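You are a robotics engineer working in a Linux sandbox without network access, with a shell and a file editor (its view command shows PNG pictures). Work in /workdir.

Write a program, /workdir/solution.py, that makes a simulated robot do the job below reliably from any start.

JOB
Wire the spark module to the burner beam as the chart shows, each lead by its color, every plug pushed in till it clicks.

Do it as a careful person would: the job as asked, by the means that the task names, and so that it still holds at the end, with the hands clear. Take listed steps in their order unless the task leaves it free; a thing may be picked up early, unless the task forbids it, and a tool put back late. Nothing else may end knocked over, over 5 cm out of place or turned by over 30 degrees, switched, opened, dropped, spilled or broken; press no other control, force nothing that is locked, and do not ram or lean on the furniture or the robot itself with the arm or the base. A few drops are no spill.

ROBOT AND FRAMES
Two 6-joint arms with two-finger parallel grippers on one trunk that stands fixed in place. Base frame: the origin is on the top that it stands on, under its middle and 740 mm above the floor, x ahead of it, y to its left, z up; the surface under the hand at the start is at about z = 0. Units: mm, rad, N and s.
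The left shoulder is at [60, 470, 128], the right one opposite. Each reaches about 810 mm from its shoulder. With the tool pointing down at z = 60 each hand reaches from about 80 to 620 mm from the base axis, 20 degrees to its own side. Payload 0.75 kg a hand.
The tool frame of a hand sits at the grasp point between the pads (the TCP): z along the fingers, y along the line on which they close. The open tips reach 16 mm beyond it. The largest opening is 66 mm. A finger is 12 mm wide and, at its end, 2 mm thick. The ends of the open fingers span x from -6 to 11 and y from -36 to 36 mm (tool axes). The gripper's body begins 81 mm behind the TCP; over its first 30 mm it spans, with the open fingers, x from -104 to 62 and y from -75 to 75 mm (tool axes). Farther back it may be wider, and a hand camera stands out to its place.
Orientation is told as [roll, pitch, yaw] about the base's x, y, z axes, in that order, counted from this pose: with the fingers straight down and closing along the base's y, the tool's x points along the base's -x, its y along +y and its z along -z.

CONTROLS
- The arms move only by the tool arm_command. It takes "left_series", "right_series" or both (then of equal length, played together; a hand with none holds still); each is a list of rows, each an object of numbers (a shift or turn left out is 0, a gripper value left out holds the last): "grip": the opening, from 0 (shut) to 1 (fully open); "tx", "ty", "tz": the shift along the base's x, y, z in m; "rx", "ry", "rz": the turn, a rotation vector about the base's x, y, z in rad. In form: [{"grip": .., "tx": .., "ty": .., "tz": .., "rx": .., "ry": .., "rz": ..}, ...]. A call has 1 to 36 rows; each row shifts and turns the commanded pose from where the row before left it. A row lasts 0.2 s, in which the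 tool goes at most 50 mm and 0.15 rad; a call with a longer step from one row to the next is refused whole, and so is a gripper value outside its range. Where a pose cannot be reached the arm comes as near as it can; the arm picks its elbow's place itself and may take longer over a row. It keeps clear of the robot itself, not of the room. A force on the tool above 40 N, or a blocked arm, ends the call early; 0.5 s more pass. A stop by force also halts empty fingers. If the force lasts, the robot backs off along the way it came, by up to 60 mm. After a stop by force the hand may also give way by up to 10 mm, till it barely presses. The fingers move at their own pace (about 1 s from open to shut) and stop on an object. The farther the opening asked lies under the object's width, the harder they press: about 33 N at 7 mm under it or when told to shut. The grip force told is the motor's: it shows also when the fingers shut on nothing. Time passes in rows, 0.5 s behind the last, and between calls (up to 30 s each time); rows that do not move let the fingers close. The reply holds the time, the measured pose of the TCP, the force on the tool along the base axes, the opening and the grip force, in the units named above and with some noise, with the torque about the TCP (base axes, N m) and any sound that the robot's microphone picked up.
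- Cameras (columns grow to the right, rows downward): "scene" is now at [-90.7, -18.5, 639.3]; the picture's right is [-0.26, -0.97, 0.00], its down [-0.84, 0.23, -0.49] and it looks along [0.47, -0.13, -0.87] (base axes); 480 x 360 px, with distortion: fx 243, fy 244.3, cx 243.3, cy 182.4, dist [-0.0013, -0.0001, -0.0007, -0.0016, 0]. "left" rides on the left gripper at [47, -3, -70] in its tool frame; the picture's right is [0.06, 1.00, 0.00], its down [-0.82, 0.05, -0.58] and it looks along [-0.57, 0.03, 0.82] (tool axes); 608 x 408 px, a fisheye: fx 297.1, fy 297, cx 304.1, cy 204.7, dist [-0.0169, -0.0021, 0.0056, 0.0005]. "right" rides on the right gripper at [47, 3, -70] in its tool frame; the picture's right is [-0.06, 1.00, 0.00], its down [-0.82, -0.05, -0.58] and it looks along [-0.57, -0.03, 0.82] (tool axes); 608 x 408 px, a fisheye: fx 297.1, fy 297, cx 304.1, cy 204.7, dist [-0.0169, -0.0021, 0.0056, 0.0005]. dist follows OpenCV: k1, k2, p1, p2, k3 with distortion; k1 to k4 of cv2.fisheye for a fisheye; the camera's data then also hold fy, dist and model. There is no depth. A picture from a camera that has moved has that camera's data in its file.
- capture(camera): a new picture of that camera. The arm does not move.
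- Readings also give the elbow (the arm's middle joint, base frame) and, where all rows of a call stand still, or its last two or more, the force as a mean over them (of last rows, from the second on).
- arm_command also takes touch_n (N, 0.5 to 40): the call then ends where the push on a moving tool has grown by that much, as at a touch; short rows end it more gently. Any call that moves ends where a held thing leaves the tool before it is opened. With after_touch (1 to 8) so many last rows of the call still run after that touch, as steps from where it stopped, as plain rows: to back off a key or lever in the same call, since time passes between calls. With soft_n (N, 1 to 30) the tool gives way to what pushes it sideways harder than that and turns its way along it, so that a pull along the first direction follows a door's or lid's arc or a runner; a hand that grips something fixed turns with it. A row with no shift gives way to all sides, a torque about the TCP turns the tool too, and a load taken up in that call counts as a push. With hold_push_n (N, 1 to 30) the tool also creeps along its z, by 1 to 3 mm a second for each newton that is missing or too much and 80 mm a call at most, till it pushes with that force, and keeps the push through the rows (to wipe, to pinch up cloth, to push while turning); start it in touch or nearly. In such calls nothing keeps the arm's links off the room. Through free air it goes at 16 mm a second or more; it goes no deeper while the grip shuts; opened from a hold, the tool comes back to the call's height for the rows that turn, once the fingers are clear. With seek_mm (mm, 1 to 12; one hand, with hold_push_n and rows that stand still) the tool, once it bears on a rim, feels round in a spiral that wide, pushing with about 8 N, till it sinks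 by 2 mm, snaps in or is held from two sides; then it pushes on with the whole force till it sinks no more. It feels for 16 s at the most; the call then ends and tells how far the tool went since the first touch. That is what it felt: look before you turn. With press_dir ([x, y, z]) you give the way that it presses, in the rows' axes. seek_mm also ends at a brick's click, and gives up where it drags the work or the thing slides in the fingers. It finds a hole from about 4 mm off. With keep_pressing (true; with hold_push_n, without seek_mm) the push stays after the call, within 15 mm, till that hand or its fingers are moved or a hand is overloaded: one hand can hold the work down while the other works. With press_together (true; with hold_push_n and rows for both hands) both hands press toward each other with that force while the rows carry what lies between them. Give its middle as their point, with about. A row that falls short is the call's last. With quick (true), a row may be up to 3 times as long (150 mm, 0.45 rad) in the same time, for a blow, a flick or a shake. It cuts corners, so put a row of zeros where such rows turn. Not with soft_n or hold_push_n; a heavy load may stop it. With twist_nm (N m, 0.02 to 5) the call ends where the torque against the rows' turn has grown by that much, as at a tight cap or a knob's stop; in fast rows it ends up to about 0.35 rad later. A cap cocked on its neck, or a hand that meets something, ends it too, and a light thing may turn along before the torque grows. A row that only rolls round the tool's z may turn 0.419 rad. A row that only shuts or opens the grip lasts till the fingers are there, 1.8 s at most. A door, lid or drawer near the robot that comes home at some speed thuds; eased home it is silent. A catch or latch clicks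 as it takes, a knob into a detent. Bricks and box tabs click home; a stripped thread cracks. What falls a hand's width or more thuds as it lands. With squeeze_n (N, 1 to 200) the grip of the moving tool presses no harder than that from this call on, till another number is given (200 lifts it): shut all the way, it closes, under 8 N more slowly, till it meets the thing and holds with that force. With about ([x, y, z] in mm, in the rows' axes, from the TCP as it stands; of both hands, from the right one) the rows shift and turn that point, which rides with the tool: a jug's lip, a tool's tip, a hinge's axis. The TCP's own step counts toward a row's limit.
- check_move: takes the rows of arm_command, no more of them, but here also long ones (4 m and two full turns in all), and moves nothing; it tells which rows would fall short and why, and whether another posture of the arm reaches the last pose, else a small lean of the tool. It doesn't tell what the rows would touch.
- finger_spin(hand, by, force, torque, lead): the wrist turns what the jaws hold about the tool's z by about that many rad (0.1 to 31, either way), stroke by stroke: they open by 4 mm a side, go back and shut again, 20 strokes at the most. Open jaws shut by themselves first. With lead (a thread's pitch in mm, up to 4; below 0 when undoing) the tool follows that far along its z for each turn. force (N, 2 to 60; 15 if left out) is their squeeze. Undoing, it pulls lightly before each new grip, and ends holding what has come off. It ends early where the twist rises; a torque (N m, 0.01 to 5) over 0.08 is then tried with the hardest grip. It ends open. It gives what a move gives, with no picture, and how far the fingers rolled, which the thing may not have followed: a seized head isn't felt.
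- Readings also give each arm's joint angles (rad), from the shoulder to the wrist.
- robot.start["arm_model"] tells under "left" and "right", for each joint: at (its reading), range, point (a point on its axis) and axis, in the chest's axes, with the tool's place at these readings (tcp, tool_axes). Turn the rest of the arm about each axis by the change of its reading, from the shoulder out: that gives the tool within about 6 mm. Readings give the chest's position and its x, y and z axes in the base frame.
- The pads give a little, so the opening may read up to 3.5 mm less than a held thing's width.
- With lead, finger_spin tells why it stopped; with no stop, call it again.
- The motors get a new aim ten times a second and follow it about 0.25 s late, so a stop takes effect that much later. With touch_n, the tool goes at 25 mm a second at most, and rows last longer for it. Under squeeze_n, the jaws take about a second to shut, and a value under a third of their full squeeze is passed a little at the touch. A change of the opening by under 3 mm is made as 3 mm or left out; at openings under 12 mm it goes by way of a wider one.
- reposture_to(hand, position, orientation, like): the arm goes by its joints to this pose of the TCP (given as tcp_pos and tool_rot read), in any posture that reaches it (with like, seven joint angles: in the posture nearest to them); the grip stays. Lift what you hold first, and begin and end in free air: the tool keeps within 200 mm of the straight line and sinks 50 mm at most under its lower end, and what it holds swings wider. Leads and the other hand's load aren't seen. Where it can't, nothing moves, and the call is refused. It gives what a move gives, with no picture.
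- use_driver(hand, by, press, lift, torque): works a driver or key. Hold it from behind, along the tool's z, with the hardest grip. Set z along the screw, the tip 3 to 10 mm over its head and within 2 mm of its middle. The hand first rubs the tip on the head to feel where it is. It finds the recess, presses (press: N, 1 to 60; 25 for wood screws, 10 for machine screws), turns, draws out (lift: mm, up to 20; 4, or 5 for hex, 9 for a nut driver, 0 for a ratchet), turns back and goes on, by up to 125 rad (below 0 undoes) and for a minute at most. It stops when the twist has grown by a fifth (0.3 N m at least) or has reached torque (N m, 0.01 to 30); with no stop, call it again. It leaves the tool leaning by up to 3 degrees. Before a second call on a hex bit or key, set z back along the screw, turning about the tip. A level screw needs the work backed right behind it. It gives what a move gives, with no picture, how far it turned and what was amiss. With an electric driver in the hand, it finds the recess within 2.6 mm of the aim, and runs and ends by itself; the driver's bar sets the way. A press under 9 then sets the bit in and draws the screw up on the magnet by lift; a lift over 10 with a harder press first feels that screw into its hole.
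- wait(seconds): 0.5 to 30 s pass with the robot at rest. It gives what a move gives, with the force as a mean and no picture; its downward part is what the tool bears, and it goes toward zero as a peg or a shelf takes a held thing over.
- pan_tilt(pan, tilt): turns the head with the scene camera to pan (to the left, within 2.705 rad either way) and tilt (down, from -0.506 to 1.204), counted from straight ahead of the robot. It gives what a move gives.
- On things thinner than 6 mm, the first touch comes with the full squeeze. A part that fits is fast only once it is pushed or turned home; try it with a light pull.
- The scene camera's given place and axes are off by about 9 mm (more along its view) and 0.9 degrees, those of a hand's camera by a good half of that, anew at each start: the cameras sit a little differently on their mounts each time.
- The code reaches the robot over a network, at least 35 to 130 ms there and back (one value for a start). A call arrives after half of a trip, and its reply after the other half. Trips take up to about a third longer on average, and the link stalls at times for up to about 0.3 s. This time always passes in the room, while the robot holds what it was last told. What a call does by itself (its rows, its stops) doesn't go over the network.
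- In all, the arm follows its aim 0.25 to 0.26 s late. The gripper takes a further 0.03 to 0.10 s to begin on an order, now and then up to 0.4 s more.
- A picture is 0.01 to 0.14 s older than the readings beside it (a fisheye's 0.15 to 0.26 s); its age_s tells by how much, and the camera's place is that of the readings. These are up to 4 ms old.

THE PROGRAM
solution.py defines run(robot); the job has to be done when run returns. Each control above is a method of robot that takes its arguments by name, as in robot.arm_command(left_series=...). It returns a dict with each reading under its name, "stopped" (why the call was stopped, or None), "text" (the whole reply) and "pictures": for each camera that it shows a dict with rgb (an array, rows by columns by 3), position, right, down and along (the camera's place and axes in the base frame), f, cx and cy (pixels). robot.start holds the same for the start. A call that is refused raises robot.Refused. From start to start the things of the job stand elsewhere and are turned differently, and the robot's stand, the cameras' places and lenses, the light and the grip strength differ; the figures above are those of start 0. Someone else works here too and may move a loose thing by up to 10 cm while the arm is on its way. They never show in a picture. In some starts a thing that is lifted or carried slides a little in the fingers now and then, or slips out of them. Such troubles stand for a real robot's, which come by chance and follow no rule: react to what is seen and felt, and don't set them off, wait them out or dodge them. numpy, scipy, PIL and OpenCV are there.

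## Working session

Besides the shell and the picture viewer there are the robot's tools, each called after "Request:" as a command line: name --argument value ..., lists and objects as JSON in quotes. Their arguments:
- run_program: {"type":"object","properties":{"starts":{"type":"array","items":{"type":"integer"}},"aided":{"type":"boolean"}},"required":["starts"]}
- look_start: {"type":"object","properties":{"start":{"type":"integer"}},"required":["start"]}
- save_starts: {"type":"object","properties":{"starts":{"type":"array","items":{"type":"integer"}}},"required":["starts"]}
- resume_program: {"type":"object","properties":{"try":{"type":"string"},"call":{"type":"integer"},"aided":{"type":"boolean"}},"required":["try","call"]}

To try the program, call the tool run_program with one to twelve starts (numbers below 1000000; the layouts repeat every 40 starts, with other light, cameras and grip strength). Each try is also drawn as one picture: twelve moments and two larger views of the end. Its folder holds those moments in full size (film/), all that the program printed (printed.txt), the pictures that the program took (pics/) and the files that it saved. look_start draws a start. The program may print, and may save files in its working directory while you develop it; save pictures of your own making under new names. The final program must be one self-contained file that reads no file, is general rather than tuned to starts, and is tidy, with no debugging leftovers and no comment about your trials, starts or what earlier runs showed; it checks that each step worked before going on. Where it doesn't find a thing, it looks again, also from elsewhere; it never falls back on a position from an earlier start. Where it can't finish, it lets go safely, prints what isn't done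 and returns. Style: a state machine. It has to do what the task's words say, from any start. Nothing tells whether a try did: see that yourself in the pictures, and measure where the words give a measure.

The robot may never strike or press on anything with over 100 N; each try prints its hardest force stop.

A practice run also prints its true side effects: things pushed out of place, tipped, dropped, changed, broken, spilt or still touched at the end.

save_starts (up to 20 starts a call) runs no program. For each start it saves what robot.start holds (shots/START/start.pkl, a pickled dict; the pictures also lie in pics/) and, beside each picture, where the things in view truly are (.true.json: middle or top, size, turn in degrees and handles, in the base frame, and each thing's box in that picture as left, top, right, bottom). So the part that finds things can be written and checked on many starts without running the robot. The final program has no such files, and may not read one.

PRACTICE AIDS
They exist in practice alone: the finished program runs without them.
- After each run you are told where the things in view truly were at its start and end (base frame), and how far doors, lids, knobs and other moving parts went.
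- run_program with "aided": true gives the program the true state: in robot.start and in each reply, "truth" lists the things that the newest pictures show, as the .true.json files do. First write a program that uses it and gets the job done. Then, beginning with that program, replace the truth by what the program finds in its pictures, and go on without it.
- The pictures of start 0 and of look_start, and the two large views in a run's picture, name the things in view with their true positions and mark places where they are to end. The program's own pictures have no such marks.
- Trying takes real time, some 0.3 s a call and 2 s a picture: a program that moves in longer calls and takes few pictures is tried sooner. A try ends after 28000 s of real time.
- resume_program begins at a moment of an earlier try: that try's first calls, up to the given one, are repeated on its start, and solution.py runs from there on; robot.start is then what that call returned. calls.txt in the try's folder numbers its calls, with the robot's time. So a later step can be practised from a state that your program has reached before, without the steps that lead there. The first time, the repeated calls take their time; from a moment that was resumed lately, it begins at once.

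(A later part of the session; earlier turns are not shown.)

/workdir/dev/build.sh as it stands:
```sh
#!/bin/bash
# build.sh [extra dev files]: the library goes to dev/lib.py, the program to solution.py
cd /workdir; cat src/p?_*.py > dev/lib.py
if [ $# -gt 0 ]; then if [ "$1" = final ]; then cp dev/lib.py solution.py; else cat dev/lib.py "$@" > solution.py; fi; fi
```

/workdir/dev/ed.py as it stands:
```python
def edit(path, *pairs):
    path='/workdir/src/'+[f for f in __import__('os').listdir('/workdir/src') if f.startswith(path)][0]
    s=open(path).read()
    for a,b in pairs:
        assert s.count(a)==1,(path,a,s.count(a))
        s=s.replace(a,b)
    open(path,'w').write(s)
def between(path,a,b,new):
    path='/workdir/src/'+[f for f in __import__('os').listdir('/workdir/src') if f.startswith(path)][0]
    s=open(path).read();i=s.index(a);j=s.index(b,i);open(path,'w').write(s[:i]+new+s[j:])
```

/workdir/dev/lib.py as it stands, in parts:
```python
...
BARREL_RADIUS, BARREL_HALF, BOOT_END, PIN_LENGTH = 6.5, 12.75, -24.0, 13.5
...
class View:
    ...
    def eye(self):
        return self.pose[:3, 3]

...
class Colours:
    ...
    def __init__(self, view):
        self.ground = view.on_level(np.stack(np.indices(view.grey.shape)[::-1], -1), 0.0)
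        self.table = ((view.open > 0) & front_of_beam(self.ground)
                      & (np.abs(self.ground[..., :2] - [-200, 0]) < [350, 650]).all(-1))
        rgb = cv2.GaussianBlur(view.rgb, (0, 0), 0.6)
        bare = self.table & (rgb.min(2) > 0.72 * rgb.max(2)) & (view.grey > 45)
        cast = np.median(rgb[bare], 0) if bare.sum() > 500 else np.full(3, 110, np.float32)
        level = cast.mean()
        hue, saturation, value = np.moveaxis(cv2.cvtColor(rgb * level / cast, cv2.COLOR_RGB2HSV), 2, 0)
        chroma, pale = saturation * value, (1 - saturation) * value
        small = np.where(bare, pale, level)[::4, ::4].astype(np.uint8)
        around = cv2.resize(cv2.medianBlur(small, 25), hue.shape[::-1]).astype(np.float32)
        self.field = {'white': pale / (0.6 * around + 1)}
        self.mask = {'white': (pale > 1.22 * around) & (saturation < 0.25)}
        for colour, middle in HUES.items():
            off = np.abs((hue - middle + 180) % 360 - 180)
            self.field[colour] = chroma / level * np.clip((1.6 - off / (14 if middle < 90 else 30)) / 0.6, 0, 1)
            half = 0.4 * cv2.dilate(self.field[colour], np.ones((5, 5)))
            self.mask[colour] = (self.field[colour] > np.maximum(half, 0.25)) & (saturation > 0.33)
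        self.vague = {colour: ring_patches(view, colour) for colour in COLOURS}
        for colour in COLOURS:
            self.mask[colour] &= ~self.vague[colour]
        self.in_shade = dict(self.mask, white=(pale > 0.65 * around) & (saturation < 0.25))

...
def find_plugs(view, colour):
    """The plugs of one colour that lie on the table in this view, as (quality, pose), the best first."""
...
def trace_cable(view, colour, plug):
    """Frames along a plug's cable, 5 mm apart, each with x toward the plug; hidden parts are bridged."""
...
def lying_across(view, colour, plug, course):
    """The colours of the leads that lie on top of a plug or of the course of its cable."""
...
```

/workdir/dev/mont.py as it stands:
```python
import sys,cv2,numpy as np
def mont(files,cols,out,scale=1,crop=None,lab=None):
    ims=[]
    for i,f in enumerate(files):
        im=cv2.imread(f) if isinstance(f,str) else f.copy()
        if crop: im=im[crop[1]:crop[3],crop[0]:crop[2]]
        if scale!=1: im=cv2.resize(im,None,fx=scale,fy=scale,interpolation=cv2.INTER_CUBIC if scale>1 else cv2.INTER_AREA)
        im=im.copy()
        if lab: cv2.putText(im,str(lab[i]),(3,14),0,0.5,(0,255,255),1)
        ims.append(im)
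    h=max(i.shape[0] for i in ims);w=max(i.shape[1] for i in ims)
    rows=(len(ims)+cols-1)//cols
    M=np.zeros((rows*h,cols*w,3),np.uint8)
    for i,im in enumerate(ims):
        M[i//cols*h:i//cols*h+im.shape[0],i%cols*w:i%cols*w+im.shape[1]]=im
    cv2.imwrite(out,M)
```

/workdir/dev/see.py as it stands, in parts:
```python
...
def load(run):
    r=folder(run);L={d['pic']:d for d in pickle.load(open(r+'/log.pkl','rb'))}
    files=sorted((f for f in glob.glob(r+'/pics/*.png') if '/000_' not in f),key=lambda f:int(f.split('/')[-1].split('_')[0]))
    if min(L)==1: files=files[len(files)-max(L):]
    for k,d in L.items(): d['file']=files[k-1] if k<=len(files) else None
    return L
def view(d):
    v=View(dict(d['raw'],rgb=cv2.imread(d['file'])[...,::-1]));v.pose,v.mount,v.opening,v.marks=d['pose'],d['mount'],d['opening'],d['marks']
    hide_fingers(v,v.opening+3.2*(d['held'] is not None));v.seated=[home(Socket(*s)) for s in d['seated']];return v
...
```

View /workdir/v/a.png

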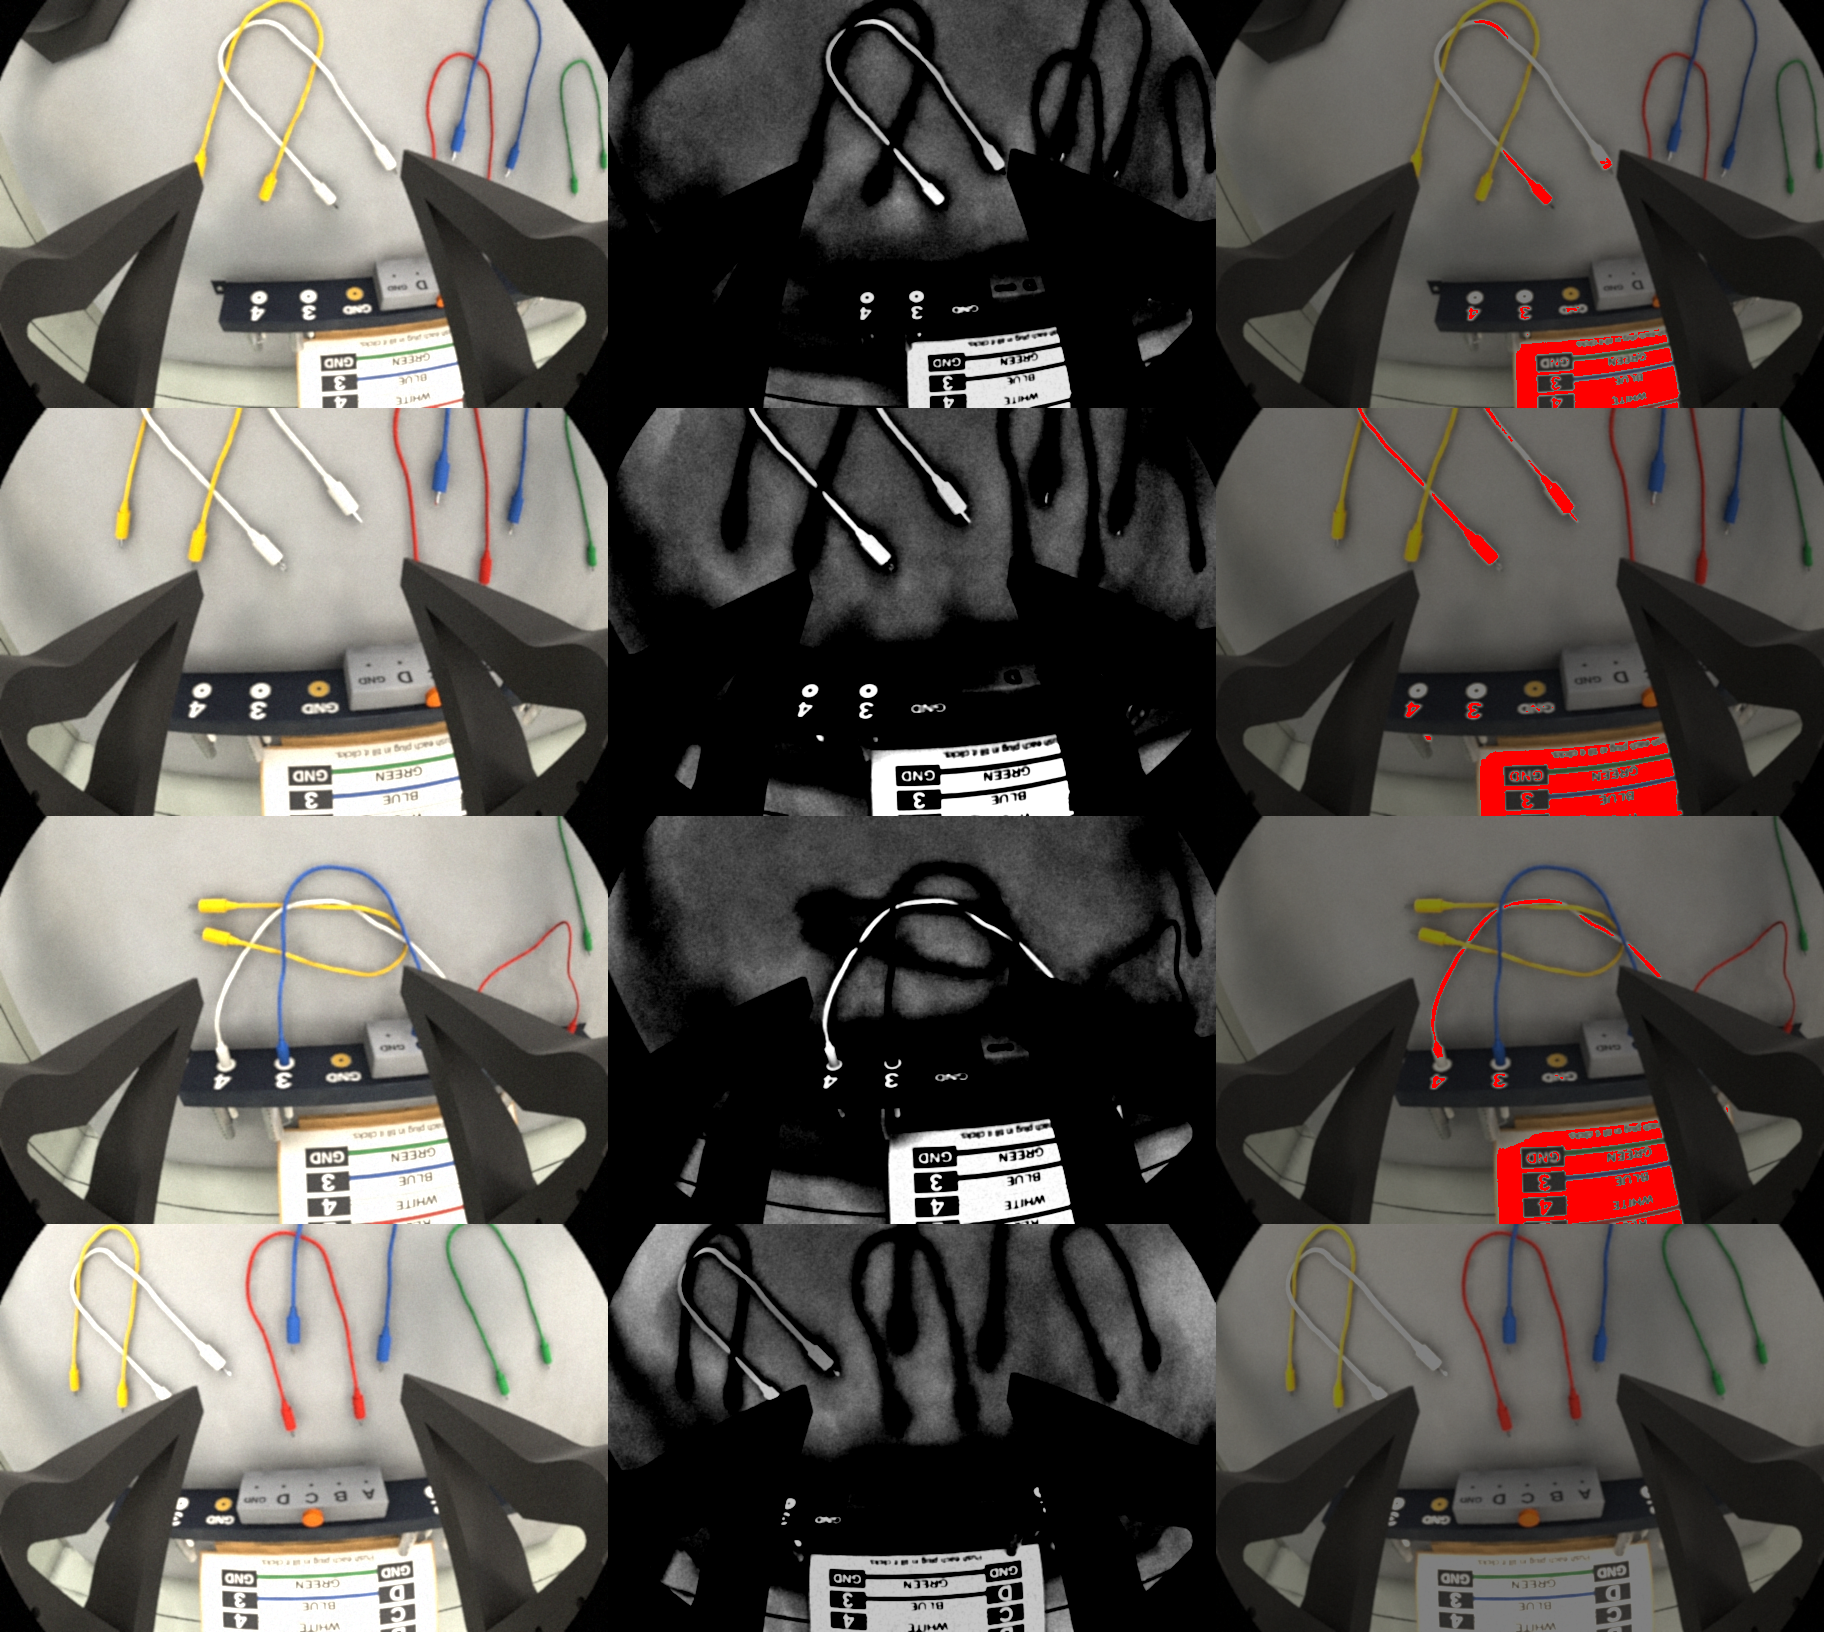

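```bash
cd /workdir; ls shots | wc -l; ls shots | head -100 | tr '\n' ' '; ls shots/$(ls shots | head -1) shots/$(ls shots | head -1)/pics; ls runs | wc -l; du -sh runs; nproc
```

```text
29
0 1 10 11 12 13 14 15 16 17 18 19 2 20 21 22 23 24 25 26 27 3 4 5 6 650573 7 8 9 shots/0:
pics
start.pkl

shots/0/pics:
000_left.json
000_left.png
000_left.true.json
000_right.json
000_right.png
000_right.true.json
000_scene.json
000_scene.png
000_scene.true.json
190
9.3G	runs
2
```

Request:
save_starts --starts '[5000,5001,5002,5003,5004,5005,5006,5007,5008,5009,5010,5011,5012,5013,5014,5015,5016,5017,5018,5019]'

```text
shots/5000: start.pkl, pics/000_scene.true.json, pics/000_right.true.json, pics/000_left.true.json
shots/5001: start.pkl, pics/000_scene.true.json, pics/000_right.true.json, pics/000_left.true.json
shots/5002: start.pkl, pics/000_scene.true.json, pics/000_right.true.json, pics/000_left.true.json
shots/5003: start.pkl, pics/000_scene.true.json, pics/000_right.true.json, pics/000_left.true.json
shots/5004: start.pkl, pics/000_scene.true.json, pics/000_right.true.json, pics/000_left.true.json
shots/5005: start.pkl, pics/000_scene.true.json, pics/000_right.true.json, pics/000_left.true.json
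shots/5006: start.pkl, pics/000_scene.true.json, pics/000_right.true.json, pics/000_left.true.json
shots/5007: start.pkl, pics/000_scene.true.json, pics/000_right.true.json, pics/000_left.true.json
shots/5008: start.pkl, pics/000_scene.true.json, pics/000_right.true.json, pics/000_left.true.json
shots/5009: start.pkl, pics/000_scene.true.json, pics/000_right.true.json, pics/000_left.true.json
shots/5010: start.pkl, pics/000_scene.true.json, pics/000_right.true.json, pics/000_left.true.json
shots/5011: start.pkl, pics/000_scene.true.json, pics/000_right.true.json, pics/000_left.true.json
shots/5012: start.pkl, pics/000_scene.true.json, pics/000_right.true.json, pics/000_left.true.json
shots/5013: start.pkl, pics/000_scene.true.json, pics/000_right.true.json, pics/000_left.true.json
shots/5014: start.pkl, pics/000_scene.true.json, pics/000_right.true.json, pics/000_left.true.json
shots/5015: start.pkl, pics/000_scene.true.json, pics/000_right.true.json, pics/000_left.true.json
shots/5016: start.pkl, pics/000_scene.true.json, pics/000_right.true.json, pics/000_left.true.json
shots/5017: start.pkl, pics/000_scene.true.json, pics/000_right.true.json, pics/000_left.true.json
shots/5018: start.pkl, pics/000_scene.true.json, pics/000_right.true.json, pics/000_left.true.json
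shots/5019: start.pkl, pics/000_scene.true.json, pics/000_right.true.json, pics/000_left.true.json
```

```bash
cd /workdir/dev; df -h /workdir | tail -1; cat > f4.py <<'E'
import glob,cv2,numpy as np,re
seen={}
for r in sorted(glob.glob('/workdir/runs/*_start*'))+sorted(glob.glob('/workdir/shots/*')):
    s=int(re.findall(r'\d+',r)[-1])
    for side in('left','right'):
        f=f'{r}/pics/000_{side}.png'
        im=cv2.imread(f)
        if im is None or (s,side) in seen: continue
        box=im[10:150,150:460].reshape(-1,3).astype(float);g=box.mean(1)
        grey=box[(box.min(1)>0.72*box.max(1))&(g>45)]
        c=np.median(grey,0);gi=im[10:150,150:460].astype(np.float32).mean(2)
        noise=np.median(np.abs(gi-cv2.GaussianBlur(gi,(0,0),2)))*1.48
        seen[s,side]=(np.percentile(grey.mean(1),80),c[2]/c[0],c[1]/c[[0,2]].mean(),noise/c.mean()*100,'runs' in r)
K=list(seen);A=np.array([seen[k] for k in K]);print(len(K))
for j,n in enumerate(('level','r/b','g','noise%')):
    o=np.argsort(A[:,j]);print(n,np.round(np.percentile(A[:,j],[0,1,5,25,50,75,95,99,100]),2))
    print('  low ',[(K[i],round(A[i,j],2),int(A[i,4])) for i in o[:4]]);print('  high',[(K[i],round(A[i,j],2),int(A[i,4])) for i in o[::-1][:10]])
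E
python f4.py
```

```text
/dev/vda        252G   12G   71G  14% /
300
level [ 97.67 105.99 119.   132.67 145.   159.33 181.02 194.34 244.  ]
  low  [((586515, 'right'), np.float64(97.67), 1), ((81, 'left'), np.float64(98.67), 1), ((586515, 'left'), np.float64(104.67), 1), ((37, 'right'), np.float64(106.0), 1)]
  high [((5013, 'left'), np.float64(244.0), 0), ((650573, 'left'), np.float64(197.67), 1), ((4081, 'left'), np.float64(195.33), 1), ((296, 'right'), np.float64(194.33), 1), ((930, 'right'), np.float64(194.0), 1), ((302823, 'left'), np.float64(194.0), 1), ((4164, 'right'), np.float64(189.33), 1), ((25, 'right'), np.float64(189.33), 1), ((32, 'right'), np.float64(185.0), 1), ((27, 'right'), np.float64(184.67), 1)]
r/b [0.83 0.89 0.92 0.99 1.04 1.09 1.15 1.19 1.25]
  low  [((6, 'left'), np.float64(0.83), 1), ((4, 'right'), np.float64(0.88), 1), ((5, 'left'), np.float64(0.89), 1), ((5005, 'right'), np.float64(0.89), 0)]
  high [((29, 'right'), np.float64(1.25), 1), ((10, 'left'), np.float64(1.23), 1), ((541, 'right'), np.float64(1.2), 1), ((167916, 'left'), np.float64(1.19), 1), ((4141, 'right'), np.float64(1.19), 1), ((583, 'left'), np.float64(1.19), 1), ((4057, 'right'), np.float64(1.19), 1), ((5004, 'left'), np.float64(1.18), 0), ((543, 'left'), np.float64(1.18), 1), ((28, 'right'), np.float64(1.17), 1)]
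g [0.95 0.97 0.98 0.99 1.   1.01 1.02 1.03 1.04]
  low  [((695, 'right'), np.float64(0.95), 1), ((245, 'right'), np.float64(0.97), 1), ((5, 'right'), np.float64(0.97), 1), ((583, 'left'), np.float64(0.97), 1)]
  high [((4017, 'right'), np.float64(1.04), 1), ((35, 'right'), np.float64(1.04), 1), ((4067, 'left'), np.float64(1.03), 1), ((4153, 'left'), np.float64(1.03), 1), ((286, 'left'), np.float64(1.03), 1), ((327, 'right'), np.float64(1.03), 1), ((368, 'right'), np.float64(1.03), 1), ((3, 'left'), np.float64(1.03), 1), ((5018, 'right'), np.float64(1.03), 0), ((10, 'right'), np.float64(1.03), 1)]
noise% [0.51 0.54 0.6  0.79 1.04 1.44 1.97 2.21 2.5 ]
  low  [((4141, 'left'), np.float64(0.51), 1), ((5013, 'left'), np.float64(0.53), 0), ((20, 'left'), np.float64(0.54), 1), ((887, 'right'), np.float64(0.54), 1)]
  high [((23, 'right'), np.float64(2.5), 1), ((11, 'left'), np.float64(2.43), 0), ((4166, 'right'), np.float64(2.22), 1), ((4137, 'right'), np.float64(2.21), 1), ((2, 'left'), np.float64(2.15), 1), ((611286, 'right'), np.float64(2.13), 1), ((887, 'left'), np.float64(2.12), 1), ((5016, 'right'), np.float64(2.1), 0), ((1288, 'right'), np.float64(2.06), 1), ((28, 'right'), np.float64(2.05), 1)][ WARN:0@0.222] global loadsave.cpp:275 findDecoder imread_('/workdir/runs/008_start0/pics/000_left.png'): can't open/read file: check file path/integrity
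[ WARN:0@0.222] global loadsave.cpp:275 findDecoder imread_('/workdir/runs/008_start0/pics/000_right.png'): can't open/read file: check file path/integrity
[ WARN:0@1.272] global loadsave.cpp:275 findDecoder imread_('/workdir/runs/017_start8/pics/000_left.png'): can't open/read file: check file path/integrity
[ WARN:0@1.272] global loadsave.cpp:275 findDecoder imread_('/workdir/runs/017_start8/pics/000_right.png'): can't open/read file: check file path/integrity
[ WARN:0@1.272] global loadsave.cpp:275 findDecoder imread_('/workdir/runs/018_start8/pics/000_left.png'): can't open/read file: check file path/integrity
[ WARN:0@1.272] global loadsave.cpp:275 findDecoder imread_('/workdir/runs/018_start8/pics/000_right.png'): can't open/read file: check file path/integrity
[ WARN:0@5.948] global loadsave.cpp:275 findDecoder imread_('/workdir/runs/031_start650573/pics/000_left.png'): can't open/read file: check file path/integrity
[ WARN:0@5.948] global loadsave.cpp:275 findDecoder imread_('/workdir/runs/031_start650573/pics/000_right.png'): can't open/read file: check file path/integrity
```

```bash
cd /workdir/dev; python - <<'E'
import cv2
from mont import mont
mont([cv2.imread(f'/workdir/shots/5013/pics/000_{c}.png') for c in('left','right')]+[cv2.resize(cv2.imread('/workdir/shots/5013/pics/000_scene.png'),(608,408))],3,'/workdir/v/a.png')
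E
```

```text
(no output)
```

View /workdir/v/a.png

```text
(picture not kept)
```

```bash
cd /workdir; sed -n 150,213p src/p1_geometry.py; cat src/p2_marks.py | sed -n 1,290p
```

```text
    offset = along[best + 2] + 0.5 * peak_offset(*(falls[rows, best + k] for k in (-1, 0, 1)))
    return pixels + offset[:, None] * normals, falls[rows, best]


class View:
    """A picture, its lens, and the camera's pose in the frame that is being worked in."""

    def __init__(self, picture):
        self.rgb = np.asarray(picture['rgb'], np.float32)
        self.grey = self.rgb.mean(2)
        self.focal = np.array([picture['f'], picture.get('fy', picture['f'])])
        self.centre = np.array([picture['cx'], picture['cy']])
        self.fisheye = picture.get('model') == 'fisheye'
        self.bend = np.r_[1, picture['dist']] if self.fisheye else None
        axes = np.array([picture[name] for name in ('right', 'down', 'along')]).T
        self.pose = frame(picture['position'], Rotation.from_matrix(axes).as_matrix())
        self.open = np.ones(self.grey.shape, np.float32)
        self.mount, self.opening, self.marks, self.seated = np.eye(4), FULL_OPENING, {}, []

    @property
    def eye(self):
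        return self.pose[:3, 3]

    @cached_property
    def colours(self):
        return Colours(self)

    def project(self, points, pose=None):
        pose = self.pose if pose is None else pose
        local = (np.asarray(points, float) - pose[:3, 3]) @ pose[:3, :3]
        if not self.fisheye:
            return local[..., :2] / np.maximum(local[..., 2:], 1e-6) * self.focal + self.centre
        angle = np.arctan2(np.linalg.norm(local[..., :2], axis=-1), local[..., 2])
        radius = angle * polyval(angle ** 2, self.bend)
        return unit(local[..., :2]) * radius[..., None] * self.focal + self.centre

    def rays(self, pixels):
        flat = (np.asarray(pixels, float) - self.centre) / self.focal
        radius = np.linalg.norm(flat, axis=-1, keepdims=True)
        angle = np.arctan(radius)
        if self.fisheye:
            angle = radius
            for _ in range(4):
                angle = radius / polyval(angle ** 2, self.bend)
        return np.concatenate([unit(flat) * np.sin(angle), np.cos(angle)], -1) @ self.pose[:3, :3].T

    def on_level(self, pixels, height):
        rays = self.rays(pixels)
        return self.eye + rays * (height - self.eye[2]) / np.minimum(rays[..., 2:], -1e-3)

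    def grain(self, point):
        """The size of a pixel at that point, in mm."""
        return np.linalg.norm(point - self.eye, axis=-1) / self.focal[0]

    def sees(self, pixels):
        size = np.array(self.grey.shape[::-1])
        inside = ((pixels > 1) & (pixels < size - 2)).all(-1)
        return inside & (sample(self.open, pixels) > 0.99)

    def upright(self, middle, half_width, half_height, step, lean=0.0):
        """Pixel places of a patch that stands facing the robot, as the robot would see it."""
        across, down = (np.arange(-round(half / step), round(half / step) + 1) * step
                        for half in (half_width, half_height))
        return self.project(middle - across[None, :, None] * LEFT - down[:, None, None] * heading(0, np.pi / 2 - lean))


# ---------------------------------------------------------------- sockets and their labels

Socket = namedtuple('Socket', 'part label place')
Mark = namedtuple('Mark', 'socket place drawing size sign')
Drawing = namedtuple('Drawing', 'text outer inner', defaults=('', 0.0, 0.0))


@lru_cache(None)
def lettering(text):
    """The text as a picture, ink 1 on 0, 100 pixels high."""
    parts = []
    for character in text:
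        width, strokes = GLYPHS[character]
        canvas = np.zeros((100, width + 1), np.uint8)
        lines = [np.array([point.split(',') for point in stroke.split()], np.int32)
                 for stroke in strokes.split('|')]
        cv2.polylines(canvas, lines, False, 1, 18)
        parts += [canvas, np.zeros((100, 13), np.uint8)]
    return np.hstack(parts[:-1]).astype(np.float32)


def render(drawing, half_size, step, blur):
    """A text of height outer, or a ring from radius inner to outer, as a camera would show it."""
    across, down = (np.arange(-3 * round(half / step), 3 * round(half / step) + 1) * step / 3
                    for half in half_size)
    grid = np.stack(np.meshgrid(across, down), -1)
    if drawing.text:
        ink = np.pad(lettering(drawing.text), 1)
        image = sample(ink, grid * 100 / drawing.outer + (np.array(ink.shape[::-1]) - 1) / 2)
    else:
        radius = np.linalg.norm(grid, axis=-1)
        image = ((radius >= drawing.inner) & (radius <= drawing.outer)).astype(np.float32)
    return ndimage.gaussian_filter(image, 3 * np.asarray(blur)[::-1] / step)[::3, ::3]


def correlate(image, known, template):
    """Normalised correlation over the known pixels; nil where too little of the template is known."""
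    def slide(big, small):
        return cv2.matchTemplate(big.astype(np.float32), small.astype(np.float32), cv2.TM_CCORR)

    image, ones = (image - image.mean()) * known, np.ones_like(template)
    count = np.maximum(slide(known, ones), 1)
    image_sum, template_sum = slide(image, ones), slide(known, template)
    image_power = slide(image ** 2, ones) - image_sum ** 2 / count
    template_power = slide(known, template ** 2) - template_sum ** 2 / count
    score = slide(image, template) - image_sum * template_sum / count
    score /= np.sqrt(np.maximum(image_power, 9 * count) * np.maximum(template_power, 1e-3))
    return score * (template_power > 0.5 * template.var() * template.size)


def match(view, mark, reach):
    """The score and the pixel place of a mark, looked for within reach mm of where it should be."""
    grain = view.grain(mark.place)
    slant = np.abs(unit(mark.place - view.eye))
    if slant[0] < 0.4 or not view.sees(view.project(mark.place + reach * STAR)).any():
        return 0.0, None
    step = 0.7 * grain
    blur = 0.8 * grain / np.sqrt(1 - slant[1:] ** 2)
    template = render(mark.drawing, mark.size, step, blur)
    margin = int(reach / step) + 2
    pixels = view.upright(mark.place, *((np.array(template.shape[::-1]) // 2 + margin) * step), step)
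    scores = correlate(mark.sign * sample(view.grey, pixels), view.sees(pixels), template)
    row, column = np.unravel_index(scores.argmax(), scores.shape)
    if not (0 < row < 2 * margin and 0 < column < 2 * margin):
        return 0.0, None
    around = scores[row - 1:row + 2, column - 1:column + 2]
    if around.min() <= 0:
        return 0.0, None
    shift = (column - margin + peak_offset(*around[1])) * LEFT + (row - margin + peak_offset(*around[:, 1])) * UP
    return around[1, 1], view.project(mark.place - step * shift)


def socket_marks(socket):
    """What the cameras know a socket by: its label, on the beam also its ring, and last its hole."""
    place = np.array(socket.place)
    on_module = socket.part == 'module'
    height = (15.7 if on_module else 22.4) * (0.555 if len(socket.label) > 1 else 1)
    width = lettering(socket.label).shape[1] * height / 100
    text = Drawing(socket.label, height), (width / 2 + 2.5, height / 2 + 2.5)
    hole = Drawing(outer=HOLE_RADIUS), (4.5, 4.5), -1
    if on_module:
        return [Mark(socket, place + [0, 0.15, 21.0], *text, -1), Mark(socket, place, *hole)]
    return [Mark(socket, place + [0, 0.3, 27.5 if len(socket.label) > 1 else 28.2], *text, 1),
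            Mark(socket, place + [0, 0, 0.5], Drawing(outer=RING_RADIUS, inner=HOLE_RADIUS), (14.5, 14.5), 1),
            Mark(socket, place + [0, 0, 0.5], *hole)]


STAR = np.array([0 * UP, LEFT, -LEFT, UP, -UP])
SOCKETS = ([Socket('module', label, (0.0, y, SOCKET_HEIGHT)) for label, y in MODULE_SOCKETS.items()]
           + [Socket('beam', label, (MODULE_DEPTH, y, SOCKET_HEIGHT)) for label, y in BEAM_SOCKETS.items()])
MARKS = [mark for socket in SOCKETS for mark in socket_marks(socket)]
HOLES = {socket: socket_marks(socket)[-1] for socket in SOCKETS}


def find_button(view):
    """Where the scene camera sees the module's orange button, or None."""
    red, green, blue = np.moveaxis(view.rgb, 2, 0)
    orange = (red > 1.55 * green) & (red < 3.2 * green) & (green > 1.5 * blue) & (red > 110)
    stats, middles = cv2.connectedComponentsWithStats(orange.astype(np.uint8))[2:]
    best = (0.0, None)
    for area, middle in zip(stats[1:, cv2.CC_STAT_AREA], middles[1:]):
        place = view.on_level(middle, BUTTON[2])
        area = area * view.grain(place) ** 2
        if 120 < area < 900 and area > best[0] and 250 < place[0] < 750 and abs(place[1]) < 350:
            best = (area, place)
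    return best[1]


# ---------------------------------------------------------------- where hand and camera truly are

def finger_edges(width):
    """Points on the fingers' outline and the outline's direction there, in the tool frame."""
    corners = np.array([[14.5, 12.2, -15], [7.3, 1.6, 16.3], [7.3, 0, 16.3], [-2.7, 0, 16.4], [-10.6, 0, -30]])
    shares = np.linspace(0.1, 0.93, 10), [0.5], np.linspace(0.15, 0.85, 8), np.linspace(0.05, 0.8, 10)
    points, directions = [], []
    for sign in (-1, 1):
        own = (corners + LEFT * width / 2) * [1, sign, 1]
        for start, end, parts in zip(own, own[1:], shares):
            points += [start + part * (end - start) for part in parts]
            directions += [-sign * unit(end - start)] * len(parts)
    return np.array(points), np.array(directions)


def outward(view, points, directions, pose=None):
    """Pixel places of outline points, and the normals to the left of the outline's direction."""
    pixels = view.project(points, pose)
    along = unit(view.project(points + 0.1 * directions, pose) - pixels)
    return pixels, along[:, ::-1] * [1, -1]


def fit_mount(side, views, widths):
    """The camera's pose on the hand, from the fingers' edges, and the share of edges that fit."""
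    sign = SIDES[side]
    axes = np.array([[0.06 * sign, -0.8167, -0.574], [0.9982, 0.049 * sign, 0.0343 * sign], [0, -0.575, 0.818]])
    nominal = frame([47, -3 * sign, -70], Rotation.from_matrix(axes).as_matrix())

    def mount(state):
        return frame(nominal[:3, 3] + state[:3], turn(state[3:]) @ nominal[:3, :3])

    outlines = [finger_edges(width) for width in widths]
    darkness = [-cv2.GaussianBlur(view.grey, (0, 0), 0.7) for view in views]
    shifts = np.mgrid[-18:18.1:1.5, -10:10.1:1, -21:21.1:3].reshape(3, -1).T
    votes = 0
    for view, outline, dark in zip(views, outlines, darkness):
        normals = outward(view, *outline, nominal)[1]
        pixels = view.project(outline[0] - shifts[:, None], nominal)
        votes += np.clip(sample(dark, pixels - 2.5 * normals) - sample(dark, pixels + 2.5 * normals), -10, 40).sum(1)
    state = np.r_[shifts[votes.argmax()], 0, 0, 0]
    points = np.vstack([outline[0] for outline in outlines])
    for reach in (4, 3, 2, 2):
        found = []
        for view, outline, dark in zip(views, outlines, darkness):
            pixels, normals = outward(view, *outline, mount(state))
            found.append((*find_edges(dark, pixels, normals, reach), normals))
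        edges, falls, normals = map(np.concatenate, zip(*found))
        weights = np.clip((falls - 10) / 25, 0, 1) / 0.4

        def errors(state):
            return ((views[0].project(points, mount(state)) - edges) * normals).sum(1) * weights

        state = estimate(np.zeros(6), np.diag([5, 4, 6, 0.01, 0.01, 0.01]) ** 2, errors, state)[0]
    return mount(state), np.mean((np.abs(errors(state)) < 2.5) & (weights > 1))


def cover_up(view, outline):
    """Mark what lies within a closed outline of points as hidden in the view."""
    outline = np.asarray(outline, float)
    dense = np.concatenate(np.linspace(outline, np.roll(outline, -1, 0), 8, axis=1))
    cv2.fillPoly(view.open, [np.round(view.project(dense)).astype(np.int32)], 0)


def hide_fingers(view, gap):
    tool = view.pose @ inv(view.mount)
    shape = np.array([[-25, -1, -78], [-11, -0.8, -30], [-3.5, -0.8, 17], [8.3, -0.8, 17], [8.3, 2, 17],
                      [15.8, 12, -15], [18, 24, -36], [24, 40, -42], [26, 110, -50], [-25, 110, -78]])
    rows, columns = np.indices(view.open.shape)
    view.open[np.hypot(columns - view.centre[0], rows - view.centre[1]) > 0.495 * view.open.shape[1]] = 0
    for sign in (-1, 1):
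        cover_up(view, carry(tool, (shape + LEFT * gap / 2) * [1, sign, 1]))


def in_finger(points, opening, margin):
    """Which points, given in the tool frame, lie within margin of a finger."""
    x, out, up = points[..., 0], np.abs(points[..., 1]) - opening / 2, 16.3 - points[..., 2]
    return ((up > -margin) & (x > -2.7 - 0.17 * up - margin) & (x < 7.3 + 0.23 * up + margin)
            & (out > -0.3 * margin) & (out < 1.6 + 0.34 * up + margin))


class Locator:
    """Turns an arm's joint readings into the tool's true pose in the work frame.

    Its state holds the joints' offsets, the work frame's place and turn, a lasting
    error of the tool's pose, and a local one that fades as the arm moves on.
    """

    LOCAL = np.array([1.0, 1.0, 1.2, 0.004, 0.004, 0.004])

    def __init__(self, chain, work_place):
        self.chain = chain
        self.state = np.r_[np.zeros(6), work_place[:2], np.zeros(14)]
        self.cover = np.diag(np.r_[0.025, 0.012, 0.015, 0.06, 0.03, 0.04, 15, 15, 2, 0.08,
                                   2.5, 2.5, 2.5, 0.01, 0.018, 0.01, self.LOCAL]) ** 2
        self.mount = None

    def parts(self, state=None):
        state = self.state if state is None else state
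        error = state[10:16] + state[16:]
        return state[:6], frame(state[6:9], turn(UP * state[9])), frame(error[:3], turn(error[3:]))

    def tool(self, angles, state=None):
        offsets, work, local = self.parts(state)
        return inv(work) @ self.chain.pose(angles + offsets) @ local

    def solve(self, goal, angles):
        offsets, work, local = self.parts()
        angles, miss = self.chain.solve(self.chain.within_reach(work @ goal @ inv(local)), angles + offsets)
        return angles - offsets, miss

    def travel(self, length):
        keep = np.r_[np.ones(16), np.full(6, np.exp(-(length + 2) / 200))]
        self.state = self.state * keep
        self.cover = self.cover * np.outer(keep, keep) + np.diag((1 - keep ** 2) * np.r_[np.zeros(16), self.LOCAL] ** 2)

    def doubt(self, angles, state, cover, points):
        """How far, in mm, points may lie from where the camera expects them."""
        def seen(state):
            return carry(inv(self.tool(angles, state) @ self.mount), points)

        middle = seen(state)
        return np.sqrt(sum(((seen(state + 1e-2 * column) - middle) ** 2).sum(1)
                           for column in np.linalg.cholesky(cover).T)) * 1e2

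    def adjust(self, view, angles, found, guess):
        places = np.array([MARKS[index].place for index in found])
        pixels = np.array(list(found.values()))
        noise = np.hypot(0.3, 0.12 / view.grain(places))[:, None]

        def errors(state):
            return ((view.project(places, self.tool(angles, state) @ self.mount) - pixels) / noise).ravel()

        state, cover = estimate(self.state, self.cover, errors, guess)
        view.pose = self.tool(angles, state) @ self.mount
        fits = np.abs(errors(state)).reshape(-1, 2).max(1) < 4
        return state, cover, [index for index, fit in zip(found, fits) if fit]

    def grow(self, view, angles, wanted, found):
        """From the marks found so far, find more of the wanted ones, the surest first."""
        state, cover, waiting = self.state, self.cover, [index for index in wanted if index not in found]
        doubts = None
        while waiting:
            if doubts is None:
                if found:
                    state, cover, _ = self.adjust(view, angles, found, state)
                doubts = self.doubt(angles, state, cover, [mark.place for mark in MARKS])
            index = min(waiting, key=lambda index: doubts[index] + 5 * (not MARKS[index].drawing.text))
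            waiting.remove(index)
            score, pixel = match(view, MARKS[index], min(2 + 3 * doubts[index], 16))
            if score > 0.75:
                found[index], doubts = pixel, None
        return found

    def register(self, view, angles, filled):
        """Correct the state and the view's pose by the sockets in view; returns those that were used."""
        expected = view.pose
        wanted = [index for index, mark in enumerate(MARKS)
                  if (mark.drawing.text or mark.socket not in filled) and view.grain(mark.place) < 1.4]
        doubts = self.doubt(angles, self.state, self.cover, [mark.place for mark in MARKS])
        lost = doubts.min() > 8
        seeds = [{}]
        if lost:
            matches = [(*match(view, MARKS[index], 45), index) for index in wanted if MARKS[index].drawing.text]
            seeds = [{index: pixel} for score, pixel, index in sorted(matches, key=lambda hit: -hit[0])[:4]
                     if score > 0.6]
        found = {}
        for seed in seeds:
            view.pose = expected
            found = max(found, self.grow(view, angles, wanted, seed), key=len)
        if found:
            state = self.adjust(view, angles, found, self.state)[0]
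            matches = {index: match(view, MARKS[index], 2.5) for index in wanted}
            found = {index: pixel for index, (score, pixel) in matches.items() if score > 0.8}
        if found:
            state, cover, used = self.adjust(view, angles, found, state)
            if len(used) >= max(5 if lost else 1, 0.6 * len(found)):
                self.state, self.cover = state, cover
                return {index: found[index] for index in used}
        view.pose = expected
        return {}
```

```bash
cd /workdir/dev; python - <<'E'
from ed import *
edit('p3',('''        self.mask = {'white': (pale > 1.22 * around) & (saturation < 0.25)}
''','''        wider_than_plug = np.ones((int(3 * BARREL_RADIUS * view.focal[0] / max(view.eye[2], 80)),) * 2)
        glaring = (rgb.max(2) > 248) & (pale > 1.07 * cv2.morphologyEx(pale, cv2.MORPH_OPEN, wider_than_plug))
        self.mask = {'white': (pale > np.where(glaring, 1.0, 1.22) * around) & (saturation < 0.25)}
'''))
E
./build.sh; cat > f3.py <<'E'
from see import *
import glob,sys
ims=[];lab=[]
for a in sys.argv[1:]:
  run,ks=a.split(':');L=load(run)
  for k in map(int,ks.split(',')):
    v=view(L[k]);c=v.colours
    m=v.rgb[...,::-1].astype(np.uint8).copy();m[c.mask['white']]=(255,0,255)
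    f=find_plugs(v,'white');print(run,k,L[k]['side'],[(round(q,2),np.round(T[:3,3]),len(trace_cable(v,'white',T)),lying_across(v,'white',T,trace_cable(v,'white',T))) for q,T in f])
    ims.append(m);lab.append(f'{run} {k}')
mont(ims,3,'/workdir/v/a.png',lab=lab)
E
python f3.py 35_4164:19,20,21,22,23,32,83 33_4081:3,5
```

```text
35_4164 19 right [(np.float64(1.2), array([-165.,  -91.,   11.]), 35, set())]
35_4164 20 right [(np.float64(1.2), array([-121., -159.,    7.]), 29, {'yellow'}), (np.float64(1.17), array([-163.,  -93.,    8.]), 13, set())]
35_4164 21 right [(np.float64(1.18), array([-120., -158.,    7.]), 38, {'yellow'}), (np.float64(1.12), array([-163.,  -92.,    8.]), 50, {'yellow'})]
35_4164 22 right [(np.float64(1.2), array([-121., -160.,    8.]), 2, set()), (np.float64(1.15), array([-163.,  -96.,    9.]), 3, set())]
35_4164 23 right [(np.float64(1.2), array([-122., -160.,    7.]), 4, set()), (np.float64(1.15), array([-164.,  -96.,    9.]), 5, set())]
35_4164 32 right [(np.float64(1.15), array([-162.,  -92.,   10.]), 30, set())]
35_4164 83 right []
33_4081 3 left [(np.float64(1.14), array([ -80., -102.,    6.]), 14, set()), (np.float64(1.11), array([ -72., -182.,    7.]), 6, set())]
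33_4081 5 left [(np.float64(1.19), array([ -80., -100.,    8.]), 9, set()), (np.float64(0.96), array([ -72., -179.,    7.]), 0, set())]
```

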